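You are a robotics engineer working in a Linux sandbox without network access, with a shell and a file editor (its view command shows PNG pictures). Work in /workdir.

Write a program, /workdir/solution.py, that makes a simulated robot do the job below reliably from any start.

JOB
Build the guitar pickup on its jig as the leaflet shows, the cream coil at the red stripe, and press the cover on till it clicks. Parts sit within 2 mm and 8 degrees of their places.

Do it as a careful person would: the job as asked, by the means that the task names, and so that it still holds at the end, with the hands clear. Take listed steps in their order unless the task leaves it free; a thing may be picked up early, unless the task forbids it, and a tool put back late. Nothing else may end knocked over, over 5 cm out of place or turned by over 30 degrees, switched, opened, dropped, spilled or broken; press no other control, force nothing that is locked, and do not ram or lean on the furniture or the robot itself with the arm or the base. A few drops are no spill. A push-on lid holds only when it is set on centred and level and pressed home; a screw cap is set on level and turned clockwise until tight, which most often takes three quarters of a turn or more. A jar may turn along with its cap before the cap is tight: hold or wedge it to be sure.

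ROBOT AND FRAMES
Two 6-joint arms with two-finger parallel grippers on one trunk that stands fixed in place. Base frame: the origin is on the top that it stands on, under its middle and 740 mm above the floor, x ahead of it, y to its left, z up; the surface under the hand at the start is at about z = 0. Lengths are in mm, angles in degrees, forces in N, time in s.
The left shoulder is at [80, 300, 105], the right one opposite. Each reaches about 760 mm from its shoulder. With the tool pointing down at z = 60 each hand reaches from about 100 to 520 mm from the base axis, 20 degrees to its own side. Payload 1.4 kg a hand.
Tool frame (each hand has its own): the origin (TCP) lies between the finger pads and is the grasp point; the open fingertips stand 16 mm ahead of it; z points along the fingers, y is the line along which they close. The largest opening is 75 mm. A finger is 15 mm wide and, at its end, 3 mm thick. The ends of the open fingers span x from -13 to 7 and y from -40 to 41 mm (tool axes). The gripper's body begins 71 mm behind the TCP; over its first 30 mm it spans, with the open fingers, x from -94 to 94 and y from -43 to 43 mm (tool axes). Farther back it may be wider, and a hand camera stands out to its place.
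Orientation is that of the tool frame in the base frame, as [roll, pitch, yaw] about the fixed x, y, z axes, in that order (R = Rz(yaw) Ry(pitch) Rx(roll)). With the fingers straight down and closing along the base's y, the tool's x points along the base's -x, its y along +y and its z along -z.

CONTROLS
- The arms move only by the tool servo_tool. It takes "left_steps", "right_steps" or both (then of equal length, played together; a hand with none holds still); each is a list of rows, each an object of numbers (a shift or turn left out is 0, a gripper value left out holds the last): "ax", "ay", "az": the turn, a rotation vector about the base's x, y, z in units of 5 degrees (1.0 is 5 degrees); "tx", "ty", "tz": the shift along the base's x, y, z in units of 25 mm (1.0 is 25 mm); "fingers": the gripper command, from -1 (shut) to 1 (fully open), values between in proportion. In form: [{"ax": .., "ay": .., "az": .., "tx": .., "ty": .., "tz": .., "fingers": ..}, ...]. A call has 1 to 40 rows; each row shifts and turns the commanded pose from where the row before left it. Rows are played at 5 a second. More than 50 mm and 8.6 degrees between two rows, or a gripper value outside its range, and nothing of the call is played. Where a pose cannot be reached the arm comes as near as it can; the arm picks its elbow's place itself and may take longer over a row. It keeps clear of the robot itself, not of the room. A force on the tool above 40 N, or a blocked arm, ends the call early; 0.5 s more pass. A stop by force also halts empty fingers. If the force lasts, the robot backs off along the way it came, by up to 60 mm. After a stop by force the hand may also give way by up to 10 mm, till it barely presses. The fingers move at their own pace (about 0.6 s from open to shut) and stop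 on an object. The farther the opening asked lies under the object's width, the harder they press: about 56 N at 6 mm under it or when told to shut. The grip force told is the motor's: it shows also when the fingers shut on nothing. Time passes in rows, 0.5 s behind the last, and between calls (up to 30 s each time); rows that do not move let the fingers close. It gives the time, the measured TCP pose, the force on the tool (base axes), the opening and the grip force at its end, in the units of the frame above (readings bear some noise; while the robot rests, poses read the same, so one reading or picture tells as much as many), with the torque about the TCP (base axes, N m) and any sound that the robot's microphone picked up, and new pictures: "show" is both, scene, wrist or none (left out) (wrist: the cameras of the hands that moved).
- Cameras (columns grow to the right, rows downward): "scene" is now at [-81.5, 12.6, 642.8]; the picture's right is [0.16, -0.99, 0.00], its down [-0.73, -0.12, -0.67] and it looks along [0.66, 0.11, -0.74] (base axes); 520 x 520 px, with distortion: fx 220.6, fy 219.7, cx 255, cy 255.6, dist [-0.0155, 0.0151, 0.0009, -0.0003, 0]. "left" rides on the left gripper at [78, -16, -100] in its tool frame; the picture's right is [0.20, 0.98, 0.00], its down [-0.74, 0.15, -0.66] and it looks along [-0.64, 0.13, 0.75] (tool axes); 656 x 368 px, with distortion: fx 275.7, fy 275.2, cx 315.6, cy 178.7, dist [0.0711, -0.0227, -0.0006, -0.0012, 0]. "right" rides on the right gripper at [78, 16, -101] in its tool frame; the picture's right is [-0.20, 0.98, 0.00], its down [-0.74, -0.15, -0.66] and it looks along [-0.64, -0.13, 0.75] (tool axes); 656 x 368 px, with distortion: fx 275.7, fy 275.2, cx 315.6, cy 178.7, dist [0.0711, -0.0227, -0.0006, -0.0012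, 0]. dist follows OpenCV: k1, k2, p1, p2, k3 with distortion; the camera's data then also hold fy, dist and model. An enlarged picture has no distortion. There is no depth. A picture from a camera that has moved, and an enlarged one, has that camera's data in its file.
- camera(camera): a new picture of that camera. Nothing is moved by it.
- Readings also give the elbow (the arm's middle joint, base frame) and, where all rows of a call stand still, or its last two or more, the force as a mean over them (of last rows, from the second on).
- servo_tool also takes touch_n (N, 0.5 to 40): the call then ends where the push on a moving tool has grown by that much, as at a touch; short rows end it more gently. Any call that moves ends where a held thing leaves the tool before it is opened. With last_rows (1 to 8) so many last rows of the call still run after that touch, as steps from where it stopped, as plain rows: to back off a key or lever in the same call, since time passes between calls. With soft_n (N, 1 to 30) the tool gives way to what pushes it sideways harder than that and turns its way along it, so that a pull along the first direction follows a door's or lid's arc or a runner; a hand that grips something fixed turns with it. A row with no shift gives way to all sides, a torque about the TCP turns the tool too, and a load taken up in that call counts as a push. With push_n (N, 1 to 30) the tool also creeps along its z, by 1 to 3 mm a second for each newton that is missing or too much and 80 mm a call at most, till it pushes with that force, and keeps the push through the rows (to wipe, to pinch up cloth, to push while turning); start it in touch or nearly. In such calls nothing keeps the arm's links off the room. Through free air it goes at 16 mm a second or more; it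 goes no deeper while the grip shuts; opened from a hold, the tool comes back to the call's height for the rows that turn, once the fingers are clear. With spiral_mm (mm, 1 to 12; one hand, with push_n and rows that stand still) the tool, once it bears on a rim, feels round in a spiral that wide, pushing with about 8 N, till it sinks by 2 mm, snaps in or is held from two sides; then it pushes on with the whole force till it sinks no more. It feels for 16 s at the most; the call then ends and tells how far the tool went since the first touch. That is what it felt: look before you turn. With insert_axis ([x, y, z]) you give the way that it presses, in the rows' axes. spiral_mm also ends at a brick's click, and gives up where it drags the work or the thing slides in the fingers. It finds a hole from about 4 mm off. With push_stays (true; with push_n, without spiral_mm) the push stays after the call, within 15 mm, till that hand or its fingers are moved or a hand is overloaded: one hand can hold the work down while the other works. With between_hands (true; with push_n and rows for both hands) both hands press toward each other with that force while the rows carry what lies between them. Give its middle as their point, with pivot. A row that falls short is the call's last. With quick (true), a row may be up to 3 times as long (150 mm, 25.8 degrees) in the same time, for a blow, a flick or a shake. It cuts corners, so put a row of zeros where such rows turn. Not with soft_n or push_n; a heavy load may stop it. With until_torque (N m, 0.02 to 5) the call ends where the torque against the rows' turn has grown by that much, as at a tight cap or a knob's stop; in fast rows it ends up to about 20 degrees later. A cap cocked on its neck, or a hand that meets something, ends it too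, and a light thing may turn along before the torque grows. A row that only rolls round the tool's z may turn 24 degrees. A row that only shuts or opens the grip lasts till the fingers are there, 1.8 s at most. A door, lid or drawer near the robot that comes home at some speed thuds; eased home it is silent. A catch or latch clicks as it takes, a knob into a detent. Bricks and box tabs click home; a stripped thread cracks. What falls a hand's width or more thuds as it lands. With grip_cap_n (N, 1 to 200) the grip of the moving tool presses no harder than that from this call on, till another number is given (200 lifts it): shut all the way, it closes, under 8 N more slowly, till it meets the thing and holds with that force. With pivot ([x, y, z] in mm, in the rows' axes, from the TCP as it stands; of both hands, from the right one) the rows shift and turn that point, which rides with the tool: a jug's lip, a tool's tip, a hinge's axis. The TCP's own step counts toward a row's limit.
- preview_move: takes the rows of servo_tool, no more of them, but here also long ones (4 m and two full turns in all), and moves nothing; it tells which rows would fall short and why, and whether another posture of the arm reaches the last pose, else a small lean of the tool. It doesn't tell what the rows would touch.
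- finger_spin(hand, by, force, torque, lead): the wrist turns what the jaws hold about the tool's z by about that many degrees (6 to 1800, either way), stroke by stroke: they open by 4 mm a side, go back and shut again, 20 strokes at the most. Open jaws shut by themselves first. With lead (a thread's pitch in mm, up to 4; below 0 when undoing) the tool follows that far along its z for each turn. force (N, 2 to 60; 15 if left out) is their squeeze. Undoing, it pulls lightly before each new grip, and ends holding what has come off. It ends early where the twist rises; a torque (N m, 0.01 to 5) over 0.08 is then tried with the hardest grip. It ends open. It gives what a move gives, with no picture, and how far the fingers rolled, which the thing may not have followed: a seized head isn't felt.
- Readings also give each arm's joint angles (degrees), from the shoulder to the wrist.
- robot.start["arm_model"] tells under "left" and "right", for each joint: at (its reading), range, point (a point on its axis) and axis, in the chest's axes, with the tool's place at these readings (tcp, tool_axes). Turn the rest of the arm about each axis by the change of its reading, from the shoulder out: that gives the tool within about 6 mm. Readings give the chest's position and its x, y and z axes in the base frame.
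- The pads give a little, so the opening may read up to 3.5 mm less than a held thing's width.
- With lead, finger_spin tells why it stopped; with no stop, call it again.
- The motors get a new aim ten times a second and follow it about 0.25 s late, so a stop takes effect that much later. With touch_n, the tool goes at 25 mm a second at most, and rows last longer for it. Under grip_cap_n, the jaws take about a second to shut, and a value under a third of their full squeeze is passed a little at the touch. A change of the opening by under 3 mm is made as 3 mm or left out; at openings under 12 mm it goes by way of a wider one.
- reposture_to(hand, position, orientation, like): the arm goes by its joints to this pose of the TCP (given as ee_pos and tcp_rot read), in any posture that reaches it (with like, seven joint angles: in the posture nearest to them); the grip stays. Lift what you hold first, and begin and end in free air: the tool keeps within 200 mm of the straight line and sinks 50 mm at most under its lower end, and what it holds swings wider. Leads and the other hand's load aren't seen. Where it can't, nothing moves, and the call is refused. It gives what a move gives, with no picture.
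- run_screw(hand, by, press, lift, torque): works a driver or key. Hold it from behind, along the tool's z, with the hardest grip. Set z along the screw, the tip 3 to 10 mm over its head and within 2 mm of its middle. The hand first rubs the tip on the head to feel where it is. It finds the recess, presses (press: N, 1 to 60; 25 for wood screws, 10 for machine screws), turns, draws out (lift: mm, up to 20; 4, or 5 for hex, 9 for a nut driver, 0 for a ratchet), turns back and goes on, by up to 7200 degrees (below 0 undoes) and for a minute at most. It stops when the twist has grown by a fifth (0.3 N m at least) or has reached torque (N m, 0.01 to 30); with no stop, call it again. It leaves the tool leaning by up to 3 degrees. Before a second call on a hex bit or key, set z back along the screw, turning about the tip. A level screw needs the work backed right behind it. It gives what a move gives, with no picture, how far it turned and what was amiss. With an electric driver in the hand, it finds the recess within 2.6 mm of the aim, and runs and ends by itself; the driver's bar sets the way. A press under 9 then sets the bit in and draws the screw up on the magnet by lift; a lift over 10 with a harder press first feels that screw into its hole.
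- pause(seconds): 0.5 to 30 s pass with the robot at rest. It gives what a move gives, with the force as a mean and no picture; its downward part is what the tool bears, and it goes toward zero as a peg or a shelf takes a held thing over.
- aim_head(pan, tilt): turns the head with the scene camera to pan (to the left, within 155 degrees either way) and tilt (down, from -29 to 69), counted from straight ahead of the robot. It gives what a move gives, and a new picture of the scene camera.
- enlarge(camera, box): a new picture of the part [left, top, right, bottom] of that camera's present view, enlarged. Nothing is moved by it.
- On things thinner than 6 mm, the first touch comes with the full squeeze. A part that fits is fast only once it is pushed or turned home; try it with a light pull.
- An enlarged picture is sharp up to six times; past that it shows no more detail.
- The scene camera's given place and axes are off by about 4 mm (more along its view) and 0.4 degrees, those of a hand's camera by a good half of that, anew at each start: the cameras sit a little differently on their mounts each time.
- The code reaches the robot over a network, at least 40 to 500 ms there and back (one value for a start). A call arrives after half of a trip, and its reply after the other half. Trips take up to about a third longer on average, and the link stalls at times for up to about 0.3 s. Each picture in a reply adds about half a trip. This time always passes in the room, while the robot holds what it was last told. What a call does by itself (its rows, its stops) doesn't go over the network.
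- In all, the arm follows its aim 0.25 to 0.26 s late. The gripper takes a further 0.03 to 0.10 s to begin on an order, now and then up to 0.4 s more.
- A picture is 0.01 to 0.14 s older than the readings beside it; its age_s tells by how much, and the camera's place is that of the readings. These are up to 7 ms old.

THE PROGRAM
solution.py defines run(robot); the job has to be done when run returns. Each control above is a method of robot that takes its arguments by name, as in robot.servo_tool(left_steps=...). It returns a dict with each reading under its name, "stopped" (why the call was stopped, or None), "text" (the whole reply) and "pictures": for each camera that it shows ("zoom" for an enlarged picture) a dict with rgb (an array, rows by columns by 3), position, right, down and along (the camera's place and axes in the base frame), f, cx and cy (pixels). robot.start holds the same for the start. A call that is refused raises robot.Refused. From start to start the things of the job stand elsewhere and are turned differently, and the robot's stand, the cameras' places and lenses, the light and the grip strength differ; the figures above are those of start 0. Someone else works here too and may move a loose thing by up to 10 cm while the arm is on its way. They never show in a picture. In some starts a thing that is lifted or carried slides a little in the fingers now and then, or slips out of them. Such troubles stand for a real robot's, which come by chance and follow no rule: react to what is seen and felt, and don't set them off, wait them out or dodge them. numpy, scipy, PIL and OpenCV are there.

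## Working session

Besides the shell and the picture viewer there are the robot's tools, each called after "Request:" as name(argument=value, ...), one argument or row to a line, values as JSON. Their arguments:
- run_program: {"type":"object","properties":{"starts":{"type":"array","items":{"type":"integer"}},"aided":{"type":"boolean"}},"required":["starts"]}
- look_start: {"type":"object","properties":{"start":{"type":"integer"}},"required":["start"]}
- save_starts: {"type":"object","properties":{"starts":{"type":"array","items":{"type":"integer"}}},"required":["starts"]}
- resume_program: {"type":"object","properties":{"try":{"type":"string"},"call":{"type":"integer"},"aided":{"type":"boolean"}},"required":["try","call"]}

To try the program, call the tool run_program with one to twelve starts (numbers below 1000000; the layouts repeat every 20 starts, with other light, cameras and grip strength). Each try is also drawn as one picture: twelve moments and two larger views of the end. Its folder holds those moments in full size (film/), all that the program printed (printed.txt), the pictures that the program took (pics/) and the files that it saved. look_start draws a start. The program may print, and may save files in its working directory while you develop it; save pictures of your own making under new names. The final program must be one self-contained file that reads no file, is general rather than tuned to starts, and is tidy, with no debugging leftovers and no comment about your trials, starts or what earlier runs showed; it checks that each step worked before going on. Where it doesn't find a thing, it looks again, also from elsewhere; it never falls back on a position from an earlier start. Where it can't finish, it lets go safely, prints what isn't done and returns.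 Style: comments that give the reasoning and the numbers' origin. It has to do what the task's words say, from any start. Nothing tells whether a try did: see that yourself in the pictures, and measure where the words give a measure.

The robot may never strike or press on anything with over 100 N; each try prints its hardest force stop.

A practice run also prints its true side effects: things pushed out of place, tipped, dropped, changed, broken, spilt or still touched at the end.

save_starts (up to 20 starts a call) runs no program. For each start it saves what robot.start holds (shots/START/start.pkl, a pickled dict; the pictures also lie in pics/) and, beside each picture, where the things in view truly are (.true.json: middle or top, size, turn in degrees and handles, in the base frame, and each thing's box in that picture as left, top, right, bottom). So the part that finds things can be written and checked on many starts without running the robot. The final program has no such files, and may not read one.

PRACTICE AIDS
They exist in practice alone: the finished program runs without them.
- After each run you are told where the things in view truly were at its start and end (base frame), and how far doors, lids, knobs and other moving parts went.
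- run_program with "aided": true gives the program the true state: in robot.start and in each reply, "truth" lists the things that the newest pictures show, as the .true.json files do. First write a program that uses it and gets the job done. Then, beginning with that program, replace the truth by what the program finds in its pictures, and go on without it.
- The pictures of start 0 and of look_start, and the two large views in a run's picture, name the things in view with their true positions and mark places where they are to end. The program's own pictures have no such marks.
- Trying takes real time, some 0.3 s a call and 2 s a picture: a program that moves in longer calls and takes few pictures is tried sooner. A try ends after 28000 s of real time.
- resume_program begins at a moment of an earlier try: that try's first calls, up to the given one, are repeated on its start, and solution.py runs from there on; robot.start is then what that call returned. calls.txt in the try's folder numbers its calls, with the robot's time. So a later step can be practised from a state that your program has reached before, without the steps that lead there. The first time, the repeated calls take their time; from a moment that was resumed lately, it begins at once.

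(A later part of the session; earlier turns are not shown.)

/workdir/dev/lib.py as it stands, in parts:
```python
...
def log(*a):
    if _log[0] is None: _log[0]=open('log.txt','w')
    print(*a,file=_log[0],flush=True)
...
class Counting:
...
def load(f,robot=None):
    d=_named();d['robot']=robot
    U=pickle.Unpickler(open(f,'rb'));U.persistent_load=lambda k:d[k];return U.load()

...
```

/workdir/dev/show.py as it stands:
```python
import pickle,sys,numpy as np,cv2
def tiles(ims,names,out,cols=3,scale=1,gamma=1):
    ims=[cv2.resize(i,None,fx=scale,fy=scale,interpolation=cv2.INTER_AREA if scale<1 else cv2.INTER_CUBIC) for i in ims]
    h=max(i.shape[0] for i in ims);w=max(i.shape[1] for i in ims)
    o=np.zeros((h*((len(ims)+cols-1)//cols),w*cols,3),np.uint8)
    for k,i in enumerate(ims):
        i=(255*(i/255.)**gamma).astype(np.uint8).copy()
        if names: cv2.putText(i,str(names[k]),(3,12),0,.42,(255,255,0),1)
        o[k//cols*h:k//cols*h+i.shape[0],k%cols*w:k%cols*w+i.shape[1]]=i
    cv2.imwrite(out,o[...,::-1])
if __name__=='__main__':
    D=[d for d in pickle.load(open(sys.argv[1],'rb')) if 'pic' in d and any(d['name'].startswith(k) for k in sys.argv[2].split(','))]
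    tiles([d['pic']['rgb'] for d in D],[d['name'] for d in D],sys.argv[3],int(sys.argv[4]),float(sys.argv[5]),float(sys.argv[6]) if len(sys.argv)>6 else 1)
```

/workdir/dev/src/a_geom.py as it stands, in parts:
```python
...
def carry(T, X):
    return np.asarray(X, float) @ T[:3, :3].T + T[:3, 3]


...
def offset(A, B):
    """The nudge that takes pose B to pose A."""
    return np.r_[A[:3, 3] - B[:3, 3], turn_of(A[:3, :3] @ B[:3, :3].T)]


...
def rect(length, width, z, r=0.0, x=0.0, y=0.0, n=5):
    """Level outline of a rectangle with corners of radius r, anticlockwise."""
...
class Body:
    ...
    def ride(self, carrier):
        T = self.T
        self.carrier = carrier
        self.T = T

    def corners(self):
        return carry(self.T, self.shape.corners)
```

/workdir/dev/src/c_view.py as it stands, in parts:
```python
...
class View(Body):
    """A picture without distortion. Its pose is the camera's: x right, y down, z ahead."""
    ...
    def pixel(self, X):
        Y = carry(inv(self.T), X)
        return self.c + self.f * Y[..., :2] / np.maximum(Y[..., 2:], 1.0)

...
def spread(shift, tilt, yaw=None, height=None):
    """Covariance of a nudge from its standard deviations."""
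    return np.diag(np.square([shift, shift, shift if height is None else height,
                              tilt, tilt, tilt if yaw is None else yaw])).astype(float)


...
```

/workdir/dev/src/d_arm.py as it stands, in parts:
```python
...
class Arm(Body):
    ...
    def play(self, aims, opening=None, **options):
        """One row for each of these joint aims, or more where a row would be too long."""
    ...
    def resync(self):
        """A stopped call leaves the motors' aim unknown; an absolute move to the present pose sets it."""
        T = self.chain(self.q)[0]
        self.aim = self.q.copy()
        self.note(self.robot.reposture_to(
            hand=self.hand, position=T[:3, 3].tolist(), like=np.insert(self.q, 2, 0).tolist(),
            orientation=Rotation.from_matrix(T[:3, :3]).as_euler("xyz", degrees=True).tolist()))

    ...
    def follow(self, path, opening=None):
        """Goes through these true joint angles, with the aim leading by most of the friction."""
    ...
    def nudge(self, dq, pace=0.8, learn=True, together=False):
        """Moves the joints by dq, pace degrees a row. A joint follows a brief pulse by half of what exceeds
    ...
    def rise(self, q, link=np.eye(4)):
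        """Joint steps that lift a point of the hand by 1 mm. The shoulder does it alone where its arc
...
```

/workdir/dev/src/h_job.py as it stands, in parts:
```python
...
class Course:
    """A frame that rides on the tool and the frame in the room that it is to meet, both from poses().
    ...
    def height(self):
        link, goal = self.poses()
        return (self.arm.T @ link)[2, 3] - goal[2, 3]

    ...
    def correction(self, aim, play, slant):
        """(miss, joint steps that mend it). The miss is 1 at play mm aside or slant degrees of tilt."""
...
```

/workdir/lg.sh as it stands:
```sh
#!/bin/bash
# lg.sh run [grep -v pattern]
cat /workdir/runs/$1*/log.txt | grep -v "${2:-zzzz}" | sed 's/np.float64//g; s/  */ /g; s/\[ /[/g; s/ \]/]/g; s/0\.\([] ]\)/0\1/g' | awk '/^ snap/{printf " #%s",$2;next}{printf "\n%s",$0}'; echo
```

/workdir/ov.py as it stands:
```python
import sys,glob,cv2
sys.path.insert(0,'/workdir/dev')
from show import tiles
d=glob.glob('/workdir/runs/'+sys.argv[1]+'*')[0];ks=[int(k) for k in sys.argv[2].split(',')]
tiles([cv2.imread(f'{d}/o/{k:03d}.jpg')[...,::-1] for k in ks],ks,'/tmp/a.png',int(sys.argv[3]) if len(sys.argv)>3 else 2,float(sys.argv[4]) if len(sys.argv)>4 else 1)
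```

```bash
cd /workdir; ./lg.sh 021_start0 'nudge\|held\|error\|look\|snap\|bias' | cut -c1-150; tail -22 runs/021_start0/log.txt | cut -c1-200
```

```text
== 9 silver pole call 233 t 0
grip right cost 3.9 4.76 8.76 tool [-0.29 0.96 0 0.55 0.17 -0.82]
 found [0.72 0.24 0.01 -0.01 -0.01 0.26] 0.94 55
 closed 3.2 56.0 4.76
 link [0.89 -0.34 -0.59 -0.39 0.18 0.23]
 placed [-0.17 0 -0.01 0.01 0.01 0.12]
== 10 silver pole call 265 t 356.4
grip left cost 0.0 4.76 11.76 tool [0.97 -0.26 0 0 0 -1.]
 found [0.87 0.03 0.03 0.03 -0.07 0.03] 0.71 92
 closed 3.2 55.8 4.76
 link [-0.52 -0.09 -2.25 -0.31 -0.02 0.05]
 placed [0.12 -0.06 -0.01 0.01 -0 0]
== 11 silver pole call 295 t 401.0
grip right cost 0.0 4.76 11.76 tool [-0.26 0.97 0 0 0 -1.]
 found [0.55 0.07 0.03 0.05 -0.06 0.13] 0.89 92
 closed 3.2 55.8 4.76
 link [2.09 -0.01 -1.11 0.1 0.89 -0.17]
 placed [-0.06 0.14 -0.01 -0.01 -0.01 0]
== 12 gold pole call 323 t 440.4
grip right cost 0.5 4.76 11.76 tool [-0.26 0.97 0 -0.13 -0.04 -0.99]
 found [0.12 0 0.02 -0.27 0.04 0.17] 0.61 92
 closed 3.2 56.0 4.76
 link [0.08 0.23 -0.05 -1.03 0.71 0.34]
 placed [0.16 0 -0.02 -0.01 -0.02 0.04]
== 13 gold pole call 351 t 477.5
grip left cost 0.0 4.76 11.76 tool [1. -0 0 0 0 -1.]
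 found [0.39 -0.23 -0 0.03 -0.05 -0.39] 0.71 93
 closed 3.1 56.1 4.76
 link [-0.55 -0.07 0.48 0.07 -0.21 0.32]
 placed [-0.07 -0.16 -0.01 -0 -0 0]
== 14 gold pole call 379 t 520.7
grip left cost 0.0 4.76 11.76 tool [1. -0 0 0 0 -1.]
 found [0.45 -0.13 -0.04 -0.04 -0.01 -0.37] 0.71 93
 closed 3.1 56.2 4.76
 link [0.04 -0.21 -1.47 0.21 -0.12 0.41]
 placed [0.09 -0.14 -0.01 0.01 0.02 0.04]
== 15 gold pole call 412 t 557.2
grip right cost 0.0 4.76 11.76 tool [-0.26 0.97 0 0 0 -1.]
 found [0.14 0.11 0.01 -0.07 0.23 -0.05] 0.82 93
 closed 3.2 55.7 4.76
 link [0.35 0.13 -0.47 -0.42 1.28 0.55]
 placed [-0.03 -0.04 -0.01 -0.01 -0.01 -0.01]
== 16 gold pole call 442 t 599.7
grip left cost 0.0 4.76 11.76 tool [0.97 -0.26 0 0 0 -1.]
 found [0.66 -0.11 0.01 -0.04 -0.04 -0.02] 0.7 93
 closed 3.4 56.0 4.76
 link [0.89 0.35 1.01 -0.17 0.39 0.09]
 placed [-0.25 0.11 -0.02 0.01 0.01 -0.01]
== 17 gold pole call 469 t 642.4
grip right cost 0.0 4.76 11.76 tool [-0.26 0.97 0 0 0 -1.]
 found [0.46 0.06 0 -0.05 -0.01 -0.15] 0.81 92
 closed 3.2 56.0 4.76
 link [-0.04 -0.04 -0.66 0.11 -1.23 -0.35]
 placed [0.11 0.03 -0.01 0.01 -0 0.01]
== 18 cover call 493 t 681.0
grip right cost 0.5 39.0 46.0 tool [-1. 0.02 0 0 0.14 -0.99]
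 found [0.31 0.38 -0.48 -0.08 0.07 0.12] 0.95 283
 closed 38.2 55.7 39.0
 link [-0.28 0.14 -1.27 0.49 0.63 0.44]
TROUBLE cover
== end call 521 t 713.3
      snap 124
   error [ 0.73 -2.28 -0.38  1.32 -0.71] h 24.0 miss 5.41
   nudge [-0.62  0.    0.    0.31 -0.88  0.2 ] got [-0.7   0.12 -0.24  0.63 -0.86  0.22] 
   error [-0.26  0.89 -0.38  0.29  0.1 ] h 24.1 miss 2.06
   held [ 0.05 -0.01 -0.01  0.03  0.01  0.  ] 0.91 275
   look 200 dbias [-0.19 -0.28  0.46 -0.33  0.09  0.01] jig 0.78/136 coil_board 0.87/22 baseplate 0.71/67 sd [0.26 0.22 0.26]
      snap 125
   error [-1.87  1.66 -0.53  0.46  0.06] h 24.3 miss 5.56
   nudge [ 0.    0.    0.   -0.08 -0.73  0.  ] got [-0.04 -0.09  0.17 -0.08 -0.73 -0.05] 
   error [ 0.04  0.72 -0.93 -0.13 -0.05] h 24.2 miss 1.61
   held [ 0.06 -0.01 -0.    0.04 -0.    0.01] 0.92 275
   look 200 dbias [ 0.01 -0.12  0.16 -0.15  0.05  0.02] jig 0.77/128 coil_board 0.87/21 baseplate 0.74/67 sd [0.25 0.2  0.26]
      snap 126
   error [ 0.08  0.46 -0.95 -0.02 -0.07] h 24.4 miss 1.04
   nudge [ 0.    0.    0.   -0.09  0.    0.  ] got [ 0.    0.01 -0.01 -0.01 -0.03  0.02] 
   error [ 0.16  0.33 -0.98 -0.04 -0.06] h 24.4 miss 0.81
   held [ 0.06 -0.01  0.    0.04 -0.01  0.01] 0.91 275
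   look 200 dbias [-0.02 -0.06  0.09 -0.08  0.02  0.01] jig 0.76/125 coil_board 0.88/23 baseplate 0.75/67 sd [0.25 0.21 0.26]
      snap 127
   error [ 0.03  0.27 -1.02  0.06 -0.09] h 24.4 miss 0.78
TROUBLE cover
== end call 521 t 713.3
```

```bash
cd /workdir; python3 ov.py 021_start0 116,117,123,127 2 1
cat > solution.py <<'E'
import sys; sys.path.insert(0,'/workdir/dev')
from lib import *
def run(robot):
    robot=Counting(robot)
    job,seats,grip=load('/workdir/runs/021_start0/send.pkl',robot); robot.n=521
    arm=grip.arm;part=arm.held;seat=seats[-1]
    foot = at(z=part.shape.corners[:, 2].min())
    course = Course(arm, lambda: (part.link @ foot, seat.T @ foot), 35)
    near=[seat.parent.part]
    def look(*more):
        return job.look(arm, np.r_[part.corners(), carry(seat.parent.part.T, rect(84, 36, 0))], 200, near, *more)
    def say(r): log('F',r[arm.hand+'_force'],r[arm.hand+'_moment'],r['stopped'],[l for l in r['text'].split('\n') if not l.startswith(('left','right','chest','head'))])
    for h in (12,6,2,0):
        say(course.go(h,pace=.4,learn=False));look();course.correction(course.height(),.45,1.3)
    for n in (10,20,30):
        r=arm.play([arm.aim]*8,push_n=n,push_stays=True);say(r);look();course.correction(course.height(),.45,1.3)
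    log(r['text'])
    arm.resync();look();course.correction(course.height(),.45,1.3)
    arm.grip(50);part.ride(None);arm.held=None;part.cov=spread(1,1,1,1.5)
    arm.nudge(30 * arm.rise(arm.q + arm.bias, TIPS), pace=1.2, together=True)
    look(part);log('placed',offset(part.T,seat.T))
E
```

```text
(no output)
```

View /tmp/a.png

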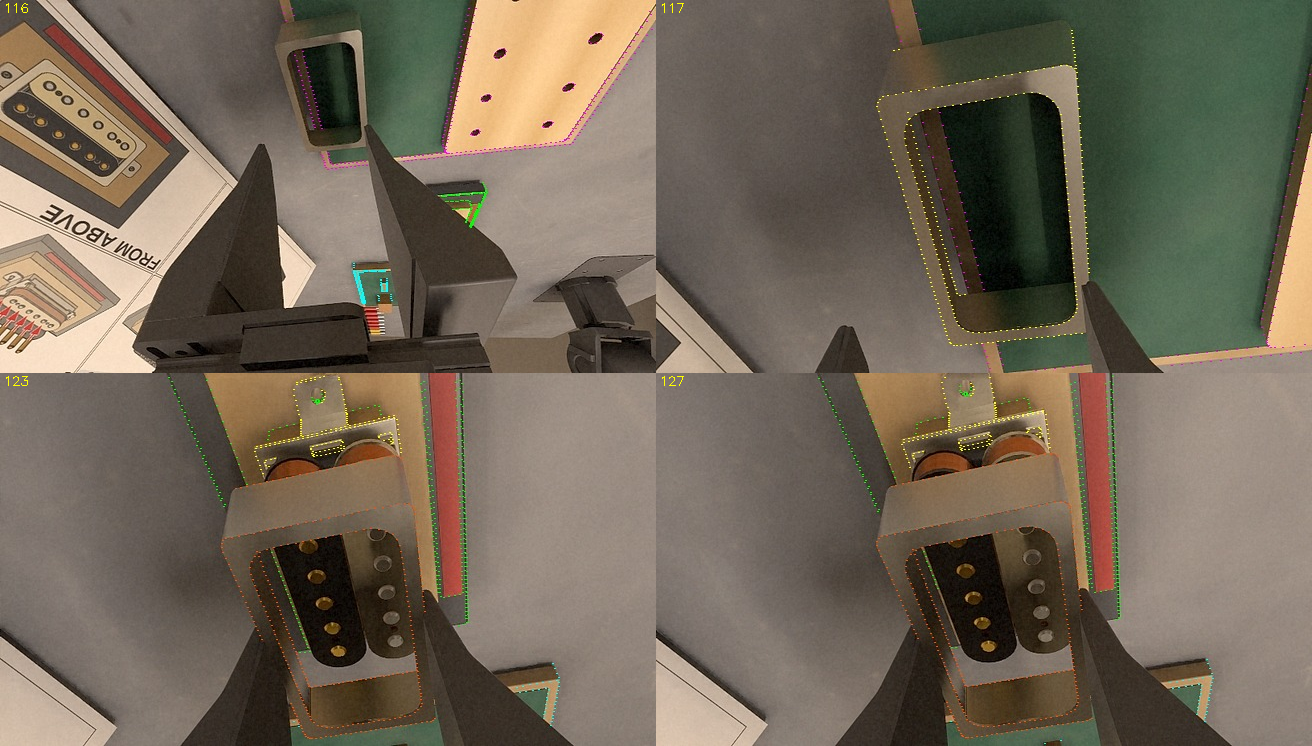

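Request:
resume_program(
  try="021_start0",
  call=521,
  aided=true,
)

```text
start 0: the program ran to its end; ended at 733 s after 19 calls; force stops 0; side effects: none; picture: runs/022_start0/film.png
truly, at the start (base frame, mm): pickup baseplate middle [350.0, 325.0, 29.0], turned -90.0 degrees; bar magnet middle [350.0, 240.0, 23.0], turned -90.0 degrees; maple spacer middle [300.0, 240.0, 23.0], turned -90.0 degrees; maple spacer middle [255.0, 240.0, 23.0], turned -90.0 degrees; cream coil bobbin middle [230.0, 359.0, 18.0], turned -18.0 degrees; black coil bobbin middle [400.0, 349.0, 6.0], turned -90.0 degrees; gold pole piece middle [397.0, -208.0, 9.0], turned -20.0 degrees; open pickup cover middle [374.0, -106.0, 22.0], turned -91.0 degrees; blue mini plug middle [374.0, -288.0, 5.0], turned 90.0 degrees; blue mini plug middle [374.0, -322.0, 5.0], turned 90.0 degrees; blue mini plug middle [374.0, -252.0, 5.0], turned 90.0 degrees; blue harness lead middle [449.0, -270.0, 2.0]; blue mini plug middle [374.0, -358.0, 5.0], turned 90.0 degrees; blue harness lead middle [449.0, -340.0, 2.0]; coil parts board middle [305.0, 285.0, 14.0], turned -90.0 degrees; blue mini plug middle [374.0, -392.0, 5.0], turned 90.0 degrees
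truly, at the end (base frame, mm): pickup baseplate middle [300.0, 80.0, 33.0], turned 90.0 degrees; cream coil bobbin middle [291.0, 80.0, 45.0], turned -90.0 degrees; black coil bobbin middle [309.0, 80.0, 45.0], turned -90.0 degrees; silver pole piece middle [291.0, 105.0, 42.0], turned 13.0 degrees; silver pole piece middle [291.0, 95.0, 42.0], turned 81.0 degrees; silver pole piece middle [291.0, 85.0, 42.0], turned -62.0 degrees; silver pole piece middle [291.0, 75.0, 42.0], turned -86.0 degrees; silver pole piece middle [291.0, 65.0, 42.0], turned -15.0 degrees; silver pole piece middle [291.0, 55.0, 42.0], turned 46.0 degrees; gold pole piece middle [309.0, 85.0, 42.0], turned 59.0 degrees; gold pole piece middle [309.0, 75.0, 42.0], turned 7.0 degrees; gold pole piece middle [309.0, 65.0, 42.0], turned 91.0 degrees; gold pole piece middle [309.0, 55.0, 42.0], turned -149.0 degrees; gold pole piece middle [309.0, 95.0, 42.0], turned 134.0 degrees; gold pole piece middle [309.0, 105.0, 42.0], turned 131.0 degrees; open pickup cover middle [300.0, 80.0, 42.0], turned -90.0 degrees
```

```bash
cd /workdir; ./lg.sh 022_start0 'zzz' | cut -c1-420; python3 ov.py 022_start0 2,4,7,9 2 1
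```

```text
 nudge [0 1.66 0 0 0 0] got [-0.01 1.6 -0.04 0.09 0.05 0.01] 
F [-1.5, -3.2, -2.5] [0.03, -0.02, 0.0] None ['t: 715.6']
 held [0.03 0.01 -0.02 -0.1 -0.08 -0.03] 0.83 245
 look 200 dbias [0.04 -0.14 0.32 -0.19 0.03 0.03] jig 0.74/111 coil_board 0.83/33 baseplate 0.78/54 sd [0.18 0.17 0.24] #1
 error [0.51 0.69 -0.54 -0.33 -0.26] h 12.3 miss 1.94
 nudge [0 0.85 0 0 0 0] got [-0.01 1.09 0.33 -0.31 0.01 0.04] 
F [1.8, 3.5, 1.7] [-0.03, -0.01, 0.0] None ['t: 717.6']
 held [0.06 0.02 0.01 0.02 0.01 -0.02] 0.9 245
 look 200 dbias [0.01 -0.03 0.1 -0.11 -0 0.01] jig 0.76/103 coil_board 0.59/2 baseplate 0.62/15 sd [0.19 0.17 0.26] #2
 error [0.9 1.45 0.48 -0.74 -0.18] h 2.7 miss 3.79
 nudge [0 0.09 0 0 0 0] got [0.04 0.03 0.01 0.04 0.03 0.08] 
F [2.3, 2.2, 1.8] [-0.03, -0.01, 0.03] None ['t: 718.9']
 held [0.06 0.02 0.01 -0 0.02 -0.02] 0.91 245
 look 200 dbias [0 -0 0 -0.01 0.01 0.01] jig 0.76/103 coil_board 0.54/2 baseplate 0.74/15 sd [0.22 0.19 0.26] #3
 error [0.91 1.31 0.51 -0.75 -0.24] h 2.6 miss 3.56
 nudge [0 0.34 0 0 0 0] got [0.03 -0.07 0.2 -0.08 0.01 0.09] 
F [0.2, -0.1, 2.0] [0.04, -0.02, 0.04] None ['t: 720.3']
 held [0.06 0.02 0.01 0.01 0.01 -0.02] 0.9 245
 look 200 dbias [0.01 -0 -0.01 -0 0.02 0] jig 0.77/103 coil_board 0.53/2 baseplate 0.79/15 sd [0.24 0.2 0.27] #4
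 error [0.9 1.09 0.5 -0.71 -0.29] h 2.5 miss 3.17
F [2.9, 4.2, 10.2] [0.03, -0.06, -0.04] None ['t: 722.8']
 held [0.05 0.01 0.03 -0.02 0.02 -0.04] 0.85 245
 look 200 dbias [-0.12 -0.01 -0.13 0.04 0.01 -0.01] jig 0.73/106 coil_board 0.41/4 baseplate 0.74/14 sd [0.25 0.22 0.27] #5
 error [0.52 0.62 -0.18 -0.23 -0.16] h 1.7 miss 1.81
F [2.5, 2.8, 17.1] [-0.19, 0.09, 0.05] None ['t: 725.4', 'heard: snap']
 held [0.04 0.04 -0.05 -0.05 0.01 -0.07] 0.93 172
 look 200 dbias [-0.16 -0.1 -0.02 -0.05 -0.07 -0.09] jig 0.74/106 coil_board 0.69/6 baseplate 0.75/12 sd [0.23 0.2 0.26] #6
 error [0.22 0.16 -1.25 0.48 -0.09] h 0.6 miss 1.03
F [-0.3, -2.0, 27.0] [-0.15, 0.3, 0.14] None ['t: 728.0']
 held [0.08 0 -0.08 -0.06 1.72 -0.18] 0.9 122
 look 200 dbias [-0.18 0.06 -0.43 0.27 -0.05 -0.11] jig 0.71/110 coil_board 0.62/13 baseplate 0.74/12 sd [0.2 0.19 0.26] #7
 error [0.04 -0.32 -0.68 1.23 0.24] h 0.1 miss 1.08
t: 728.0
left_ee_pos: [124.4, 522.2, 144.4]
left_tcp_rot: [-179.6, 2.7, -102.5]
left_force: [0.1, 0.3, 0.3]
left_mean force: [0.11, 0.3, -0.11]
left_moment: [0.04, 0.04, -0.01]
left_grip_width: 10.3
left_finger_force: 0.1
left_joint angles: [-74.5, -1.7, 0.0, 101.4, 77.5, 89.8, 2.9]
left_elbow: [63.0, 311.9, 368.9]
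right_ee_pos: [301.6, 73.6, 58.6]
right_tcp_rot: [179.0, 9.2, -89.6]
right_force: [-0.3, -2.0, 27.0]
right_mean force: [0.92, -0.37, 22.74]
right_still pressing with: 30
right_moment: [-0.15, 0.3, 0.14]
right_grip_width: 38.2
right_finger_force: 55.7
right_joint angles: [58.0, 42.7, 0.0, 60.1, 69.9, 84.3, -32.1]
right_elbow: [166.1, -130.8, 298.9]
right joints allow a turn about the tool's z of: [150.0, -80.0]
chest position: [0.1, -0.1, 105.1]
chest axes: [[1.0, 0.0, 0.0003], [0.0, 1.0, 0.0001], [-0.0003, -0.0001, 1.0]]
head pan, tilt: [9.1, 48.1]
 held [0.11 0.01 -0.16 -0.2 1.86 -0.28] 0.91 245
 look 200 dbias [0.31 -0.02 0.07 -0.08 -0 0.05] jig 0.52/114 coil_board 0.55/20 baseplate 0.49/16 sd [0.21 0.21 0.32] #8
 error [0.18 -0.78 -0.79 1.24 0.3] h 3.0 miss 1.81
 nudge [0 -3.99 0 0 0 0] got [-0.02 -3.74 0.18 -0.19 -0.09 -0.02] 
 look 200 dbias [0.1 0.07 0.23 -0.06 0.06 0.03] jig 0.71/141 coil_board 0.61/9 baseplate 0.83/11 cover 0.95/300 sd [0.3 0.2 0.28] #9
placed [-0.21 -0.4 1.25 0.5 -0.59 -0.17]
```

View /tmp/a.png

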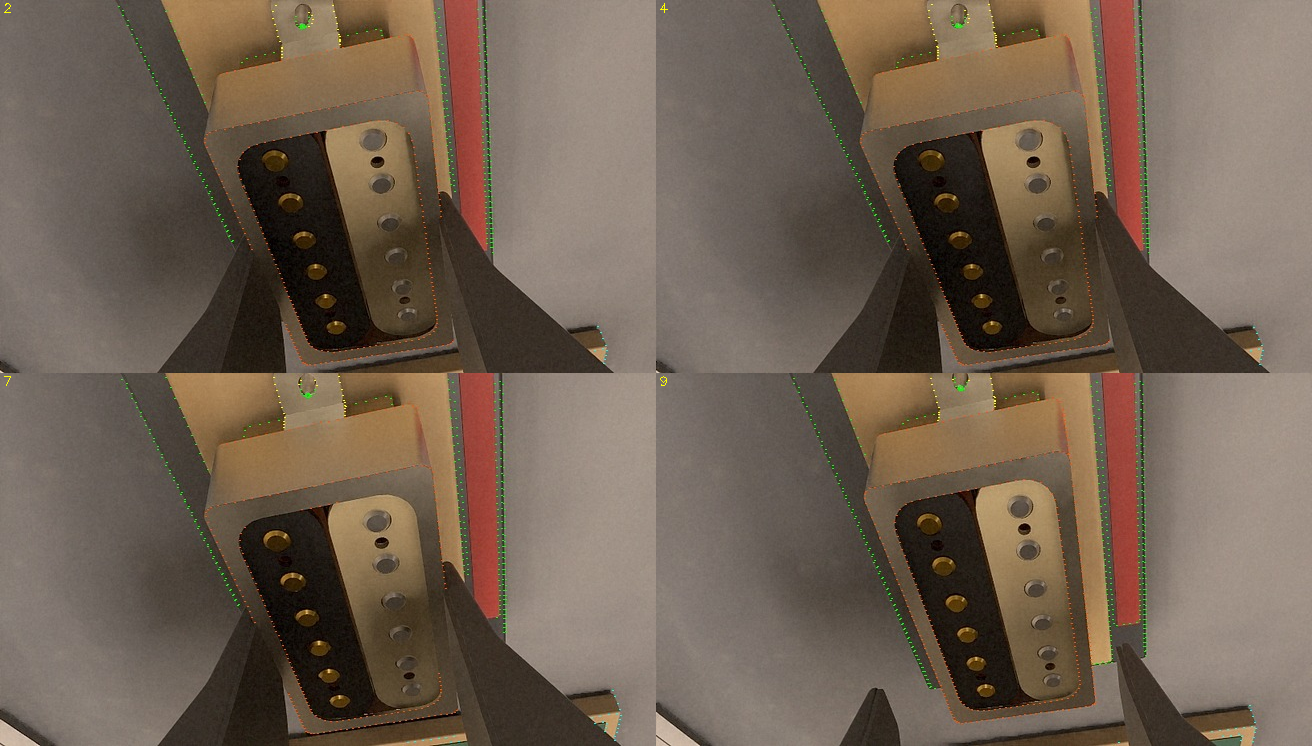

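```bash
cd /workdir
python3 - <<'E'
import pickle,sys,numpy as np,cv2
sys.path.insert(0,'dev')
from show import tiles
ims=[]
for s in range(20):
    S=pickle.load(open(f'shots/{s}/start.pkl','rb'))
    print(s,np.round(S['left_ee_pos']),np.round(S['right_ee_pos']),np.round(S['right_joint angles']),S['head pan, tilt'],np.round(S['pictures']['scene']['position']))
    ims.append(S['pictures']['scene']['rgb'][60:440])
tiles([ims[k] for k in (0,2,5,7,9,12,14,17,19)],(0,2,5,7,9,12,14,17,19),'/tmp/a.png',3,1)
E
```

```text
0 [398. 294. 116.] [ 398. -295.  123.] [ 0. 26.  0. 74. 82. 89.  1.] [9.1, 48.1] [-82.  13. 643.]
1 [398. 294. 114.] [ 398. -294.  122.] [ 1. 26.  0. 74. 82. 89.  1.] [-9.0, 48.6] [-82. -12. 642.]
2 [398. 294. 114.] [ 398. -294.  122.] [ 0. 26.  0. 74. 82. 89.  1.] [9.1, 64.8] [-99.  10. 622.]
3 [397. 294. 115.] [ 398. -294.  122.] [ 0. 26.  0. 74. 82. 89.  1.] [-12.4, 59.6] [-94. -14. 628.]
4 [398. 295. 115.] [ 398. -294.  122.] [ 0. 26.  0. 74. 82. 89.  1.] [1.9, 55.8] [-88.   2. 633.]
5 [398. 294. 115.] [ 187. -629.  117.] [-62.  22.   0.  80.  78.  90. -61.] [-14.4, 67.0] [-103.  -15.  620.]
6 [397. 295. 114.] [ 398. -295.  122.] [ 0. 26.  0. 74. 82. 90.  1.] [-10.2, 61.7] [-96. -12. 626.]
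7 [398. 294. 105.] [ 398. -295.  123.] [ 0. 26.  0. 74. 82. 90.  1.] [0.3, 55.4] [-88.   0. 633.]
8 [398. 294. 115.] [ 398. -295.  122.] [ 0. 26.  0. 74. 82. 89.  1.] [6.0, 55.3] [-88.   8. 633.]
9 [398. 294. 116.] [ 398. -295.  123.] [ 0. 26.  0. 74. 82. 90.  1.] [6.4, 51.9] [-84.   8. 638.]
10 [399. 294. 114.] [ 398. -295.  122.] [ 0. 26.  0. 74. 82. 89.  1.] [-10.8, 53.8] [-87. -14. 635.]
11 [398. 294. 120.] [ 399. -295.  126.] [ 0. 26.  0. 72. 83. 90.  1.] [-2.2, 66.4] [-101.   -2.  620.]
12 [398. 294. 114.] [ 399. -295.  122.] [ 1. 26.  0. 74. 82. 90.  1.] [10.3, 58.3] [-92.  12. 630.]
13 [398. 294. 114.] [ 398. -295.  122.] [ 0. 26.  0. 74. 82. 89.  1.] [7.1, 55.4] [-88.   9. 633.]
14 [397. 294. 107.] [ 398. -295.  121.] [ 0. 26.  0. 74. 82. 89.  1.] [5.2, 54.2] [-87.   7. 635.]
15 [395. 295. 116.] [ 398. -295.  122.] [ 0. 26.  0. 74. 82. 90.  1.] [-1.2, 58.1] [-91.  -2. 630.]
16 [397. 294. 114.] [ 398. -294.  122.] [ 1. 26.  0. 74. 82. 89.  1.] [-11.8, 62.3] [-97. -13. 625.]
17 [398. 295. 114.] [ 398. -295.  122.] [ 0. 26.  0. 74. 82. 89.  1.] [-10.6, 61.1] [-95. -12. 626.]
18 [398. 294. 107.] [ 398. -294.  122.] [ 0. 26.  0. 74. 82. 89.  1.] [0.1, 52.6] [-85.   0. 637.]
19 [397. 294. 114.] [ 399. -295.  122.] [ 0. 26.  0. 73. 82. 89.  1.] [-18.9, 52.7] [-89. -24. 637.]
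```

View /tmp/a.png

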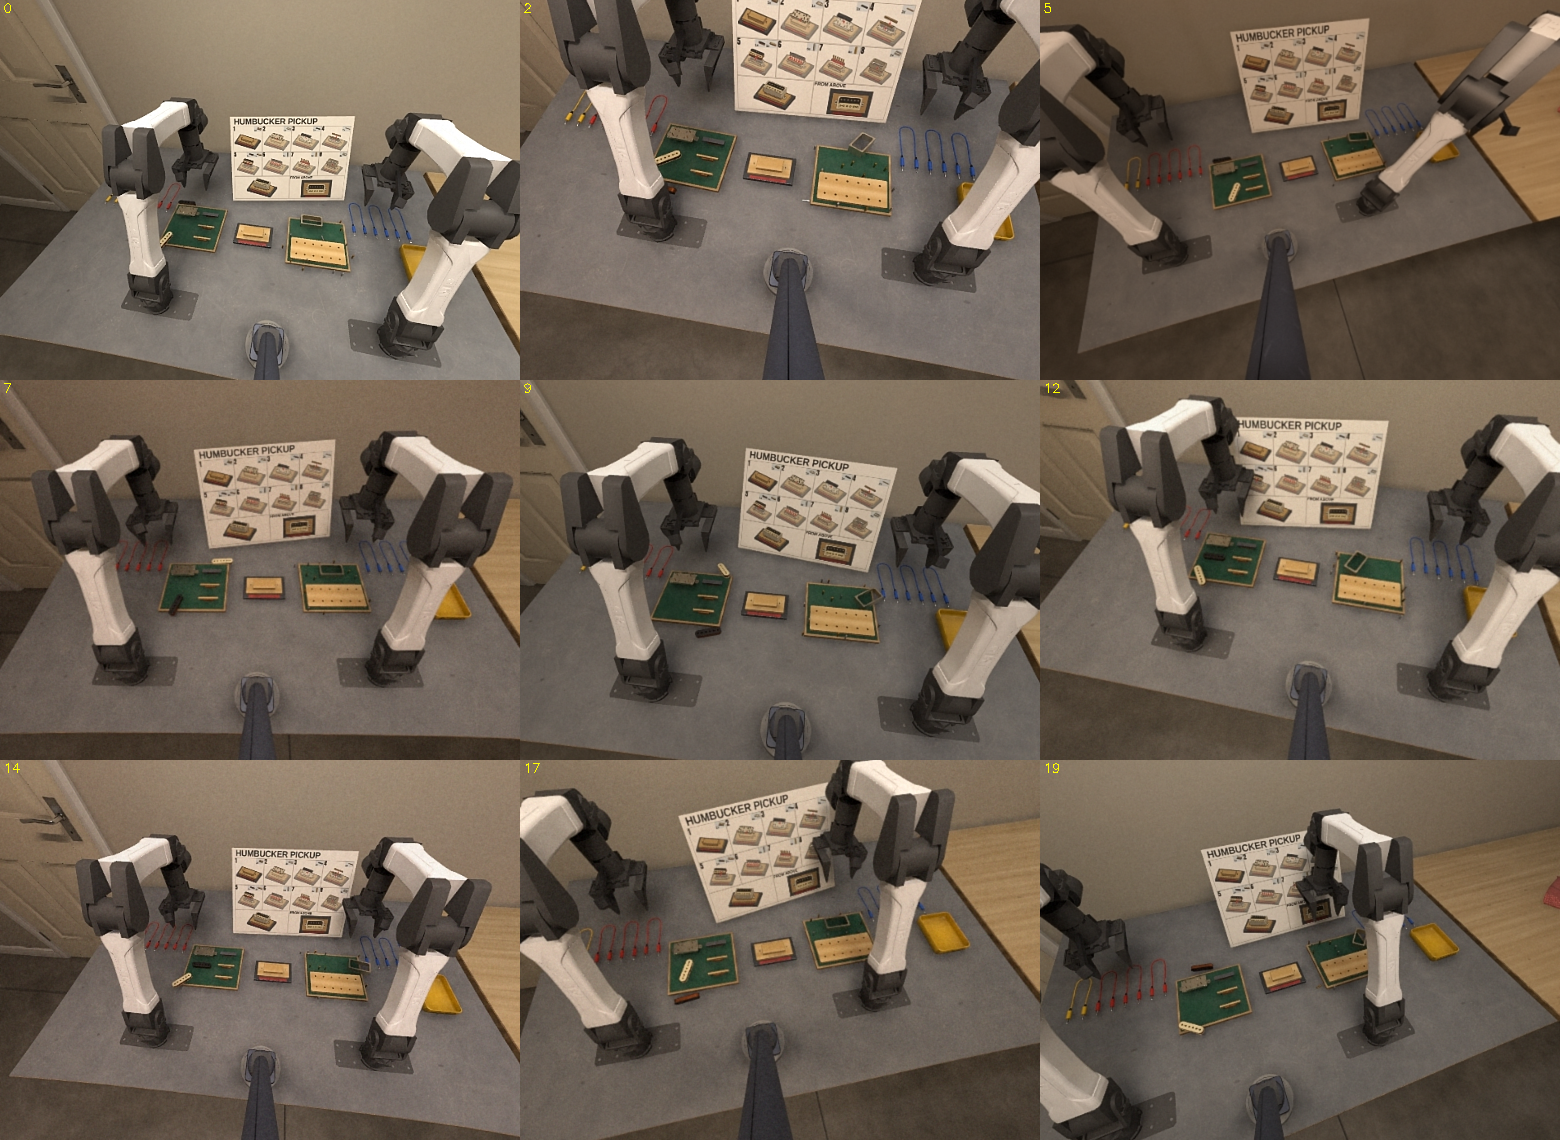

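```bash
cd /workdir; ls runs/003_start0/pics runs/004_start13/pics; python3 - <<'E'
import json,glob
for f in sorted(glob.glob('runs/004_start13/pics/*.json')):
    p=json.load(open(f));print(f[-16:],{k:p[k] for k in p if k in('f','cx','cy','along','position','box')})
E
ls runs
```

```text
runs/003_start0/pics:
000_left.json
000_left.png
000_right.json
000_right.png
000_scene.json
000_scene.png
001_scene.json
001_scene.png
002_zoom.json
002_zoom.png
003_zoom.json
003_zoom.png
004_zoom.json
004_zoom.png
005_zoom.json
005_zoom.png
006_zoom.json
006_zoom.png
007_zoom.json
007_zoom.png
008_zoom.json
008_zoom.png
009_zoom.json
009_zoom.png

runs/004_start13/pics:
000_left.json
000_left.png
000_right.json
000_right.png
000_scene.json
000_scene.png
001_scene.json
001_scene.png
002_zoom.json
002_zoom.png
003_zoom.json
003_zoom.png
004_zoom.json
004_zoom.png
005_zoom.json
005_zoom.png
006_zoom.json
006_zoom.png
007_zoom.json
007_zoom.png
008_zoom.json
008_zoom.png
009_zoom.json
009_zoom.png
cs/000_left.json {'position': [321.3, 278.2, 215.4], 'along': [0.6352, 0.129, -0.7615], 'f': 275.7, 'cx': 315.6, 'cy': 178.7}
s/000_right.json {'position': [321.5, -279.7, 224.8], 'along': [0.6257, -0.1287, -0.7694], 'f': 275.7, 'cx': 315.6, 'cy': 178.7}
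s/000_scene.json {'position': [-88.2, 9.0, 633.0], 'along': [0.5629, 0.0704, -0.8235], 'f': 240.1, 'cx': 255.0, 'cy': 255.6}
s/001_scene.json {'position': [-87.2, 0.2, 633.6], 'along': [0.5738, 0.0015, -0.819], 'f': 240.1, 'cx': 255.0, 'cy': 255.6}
cs/002_zoom.json {'position': [-87.2, 0.2, 633.6], 'along': [0.5738, 0.0015, -0.819], 'f': 1096.7, 'cx': 692.8, 'cy': 214.8}
cs/003_zoom.json {'position': [-87.2, 0.2, 633.6], 'along': [0.5738, 0.0015, -0.819], 'f': 1853.1, 'cx': 464.9, 'cy': 159.9}
cs/004_zoom.json {'position': [-87.2, 0.2, 633.6], 'along': [0.5738, 0.0015, -0.819], 'f': 1232.4, 'cx': 41.1, 'cy': 190.9}
cs/005_zoom.json {'position': [-87.2, 0.2, 633.6], 'along': [0.5738, 0.0015, -0.819], 'f': 2705.7, 'cx': 11.5, 'cy': 266.8}
cs/006_zoom.json {'position': [-87.2, 0.2, 633.6], 'along': [0.5738, 0.0015, -0.819], 'f': 2696.1, 'cx': -415.2, 'cy': 266.8}
cs/007_zoom.json {'position': [-87.2, 0.2, 633.6], 'along': [0.5738, 0.0015, -0.819], 'f': 2700.9, 'cx': -10.2, 'cy': -84.0}
cs/008_zoom.json {'position': [-87.2, 0.2, 633.6], 'along': [0.5738, 0.0015, -0.819], 'f': 2649.2, 'cx': -464.0, 'cy': -77.0}
cs/009_zoom.json {'position': [-87.2, 0.2, 633.6], 'along': [0.5738, 0.0015, -0.819], 'f': 841.6, 'cx': 300.3, 'cy': 497.5}
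002_start0
003_start0
003_start1
003_start2
003_start3
003_start4
003_start5
003_start6
003_start7
003_start8
003_start9
004_start10
004_start11
004_start12
004_start13
004_start14
004_start15
004_start16
004_start17
004_start18
004_start19
005_start0
006_start0
006_start21
007_start0
007_start21
008_start0
008_start21
009_start0
009_start21
010_start3
010_start6
011_start3
011_start6
012_start0
012_start6
013_start21
013_start6
014_start21
014_start6
015_start0
016_start0
017_start0
018_start0
019_start0
020_start0
021_start0
022_start0
```

```bash
cd /workdir; cat > solution.py <<'E'
import sys; sys.path.insert(0,'/workdir/dev')
from lib import *
def run(robot):
    job=Job(robot)
    for a in job.arms:
        q=a.q.copy();f=np.array([q[0],0,100,80,90,0.]);p=f.copy();p[0]=-75
        a.follow([f,f,p])
    r=robot.aim_head(pan=0,tilt=60);v=View(r['pictures']['scene']);T={}
    def tr(r):
        for t in r.get('truth',[]): T[(t['name'],tuple(t['centre']))]=t
    tr(r);pics=[]
    X=np.array([(x,y,0) for x in np.linspace(60,540,25) for y in np.linspace(-560,560,57)])
    uv=v.pixel(X);w=int(v.size[0]/6)+1
    for top in np.linspace(uv[:,1].min(),uv[:,1].max()-w,int(np.ceil(np.ptp(uv[:,1])/(w-6)))):
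        u=uv[(uv[:,1]>=top)&(uv[:,1]<=top+w),0].clip(0,v.size[0])
        for left in np.linspace(u.min(),u.max()-w,int(np.ceil((np.ptp(u)-6)/(w-6)))):
            z=robot.enlarge(camera='scene',box=[int(left),int(top),int(left)+w,int(top)+w]);tr(z);pics.append(z['pictures']['zoom'])
    pickle.dump(dict(scene=r['pictures']['scene'],tiles=pics,truth=list(T.values())),open('survey.pkl','wb'))
E
```

```text
(no output)
```

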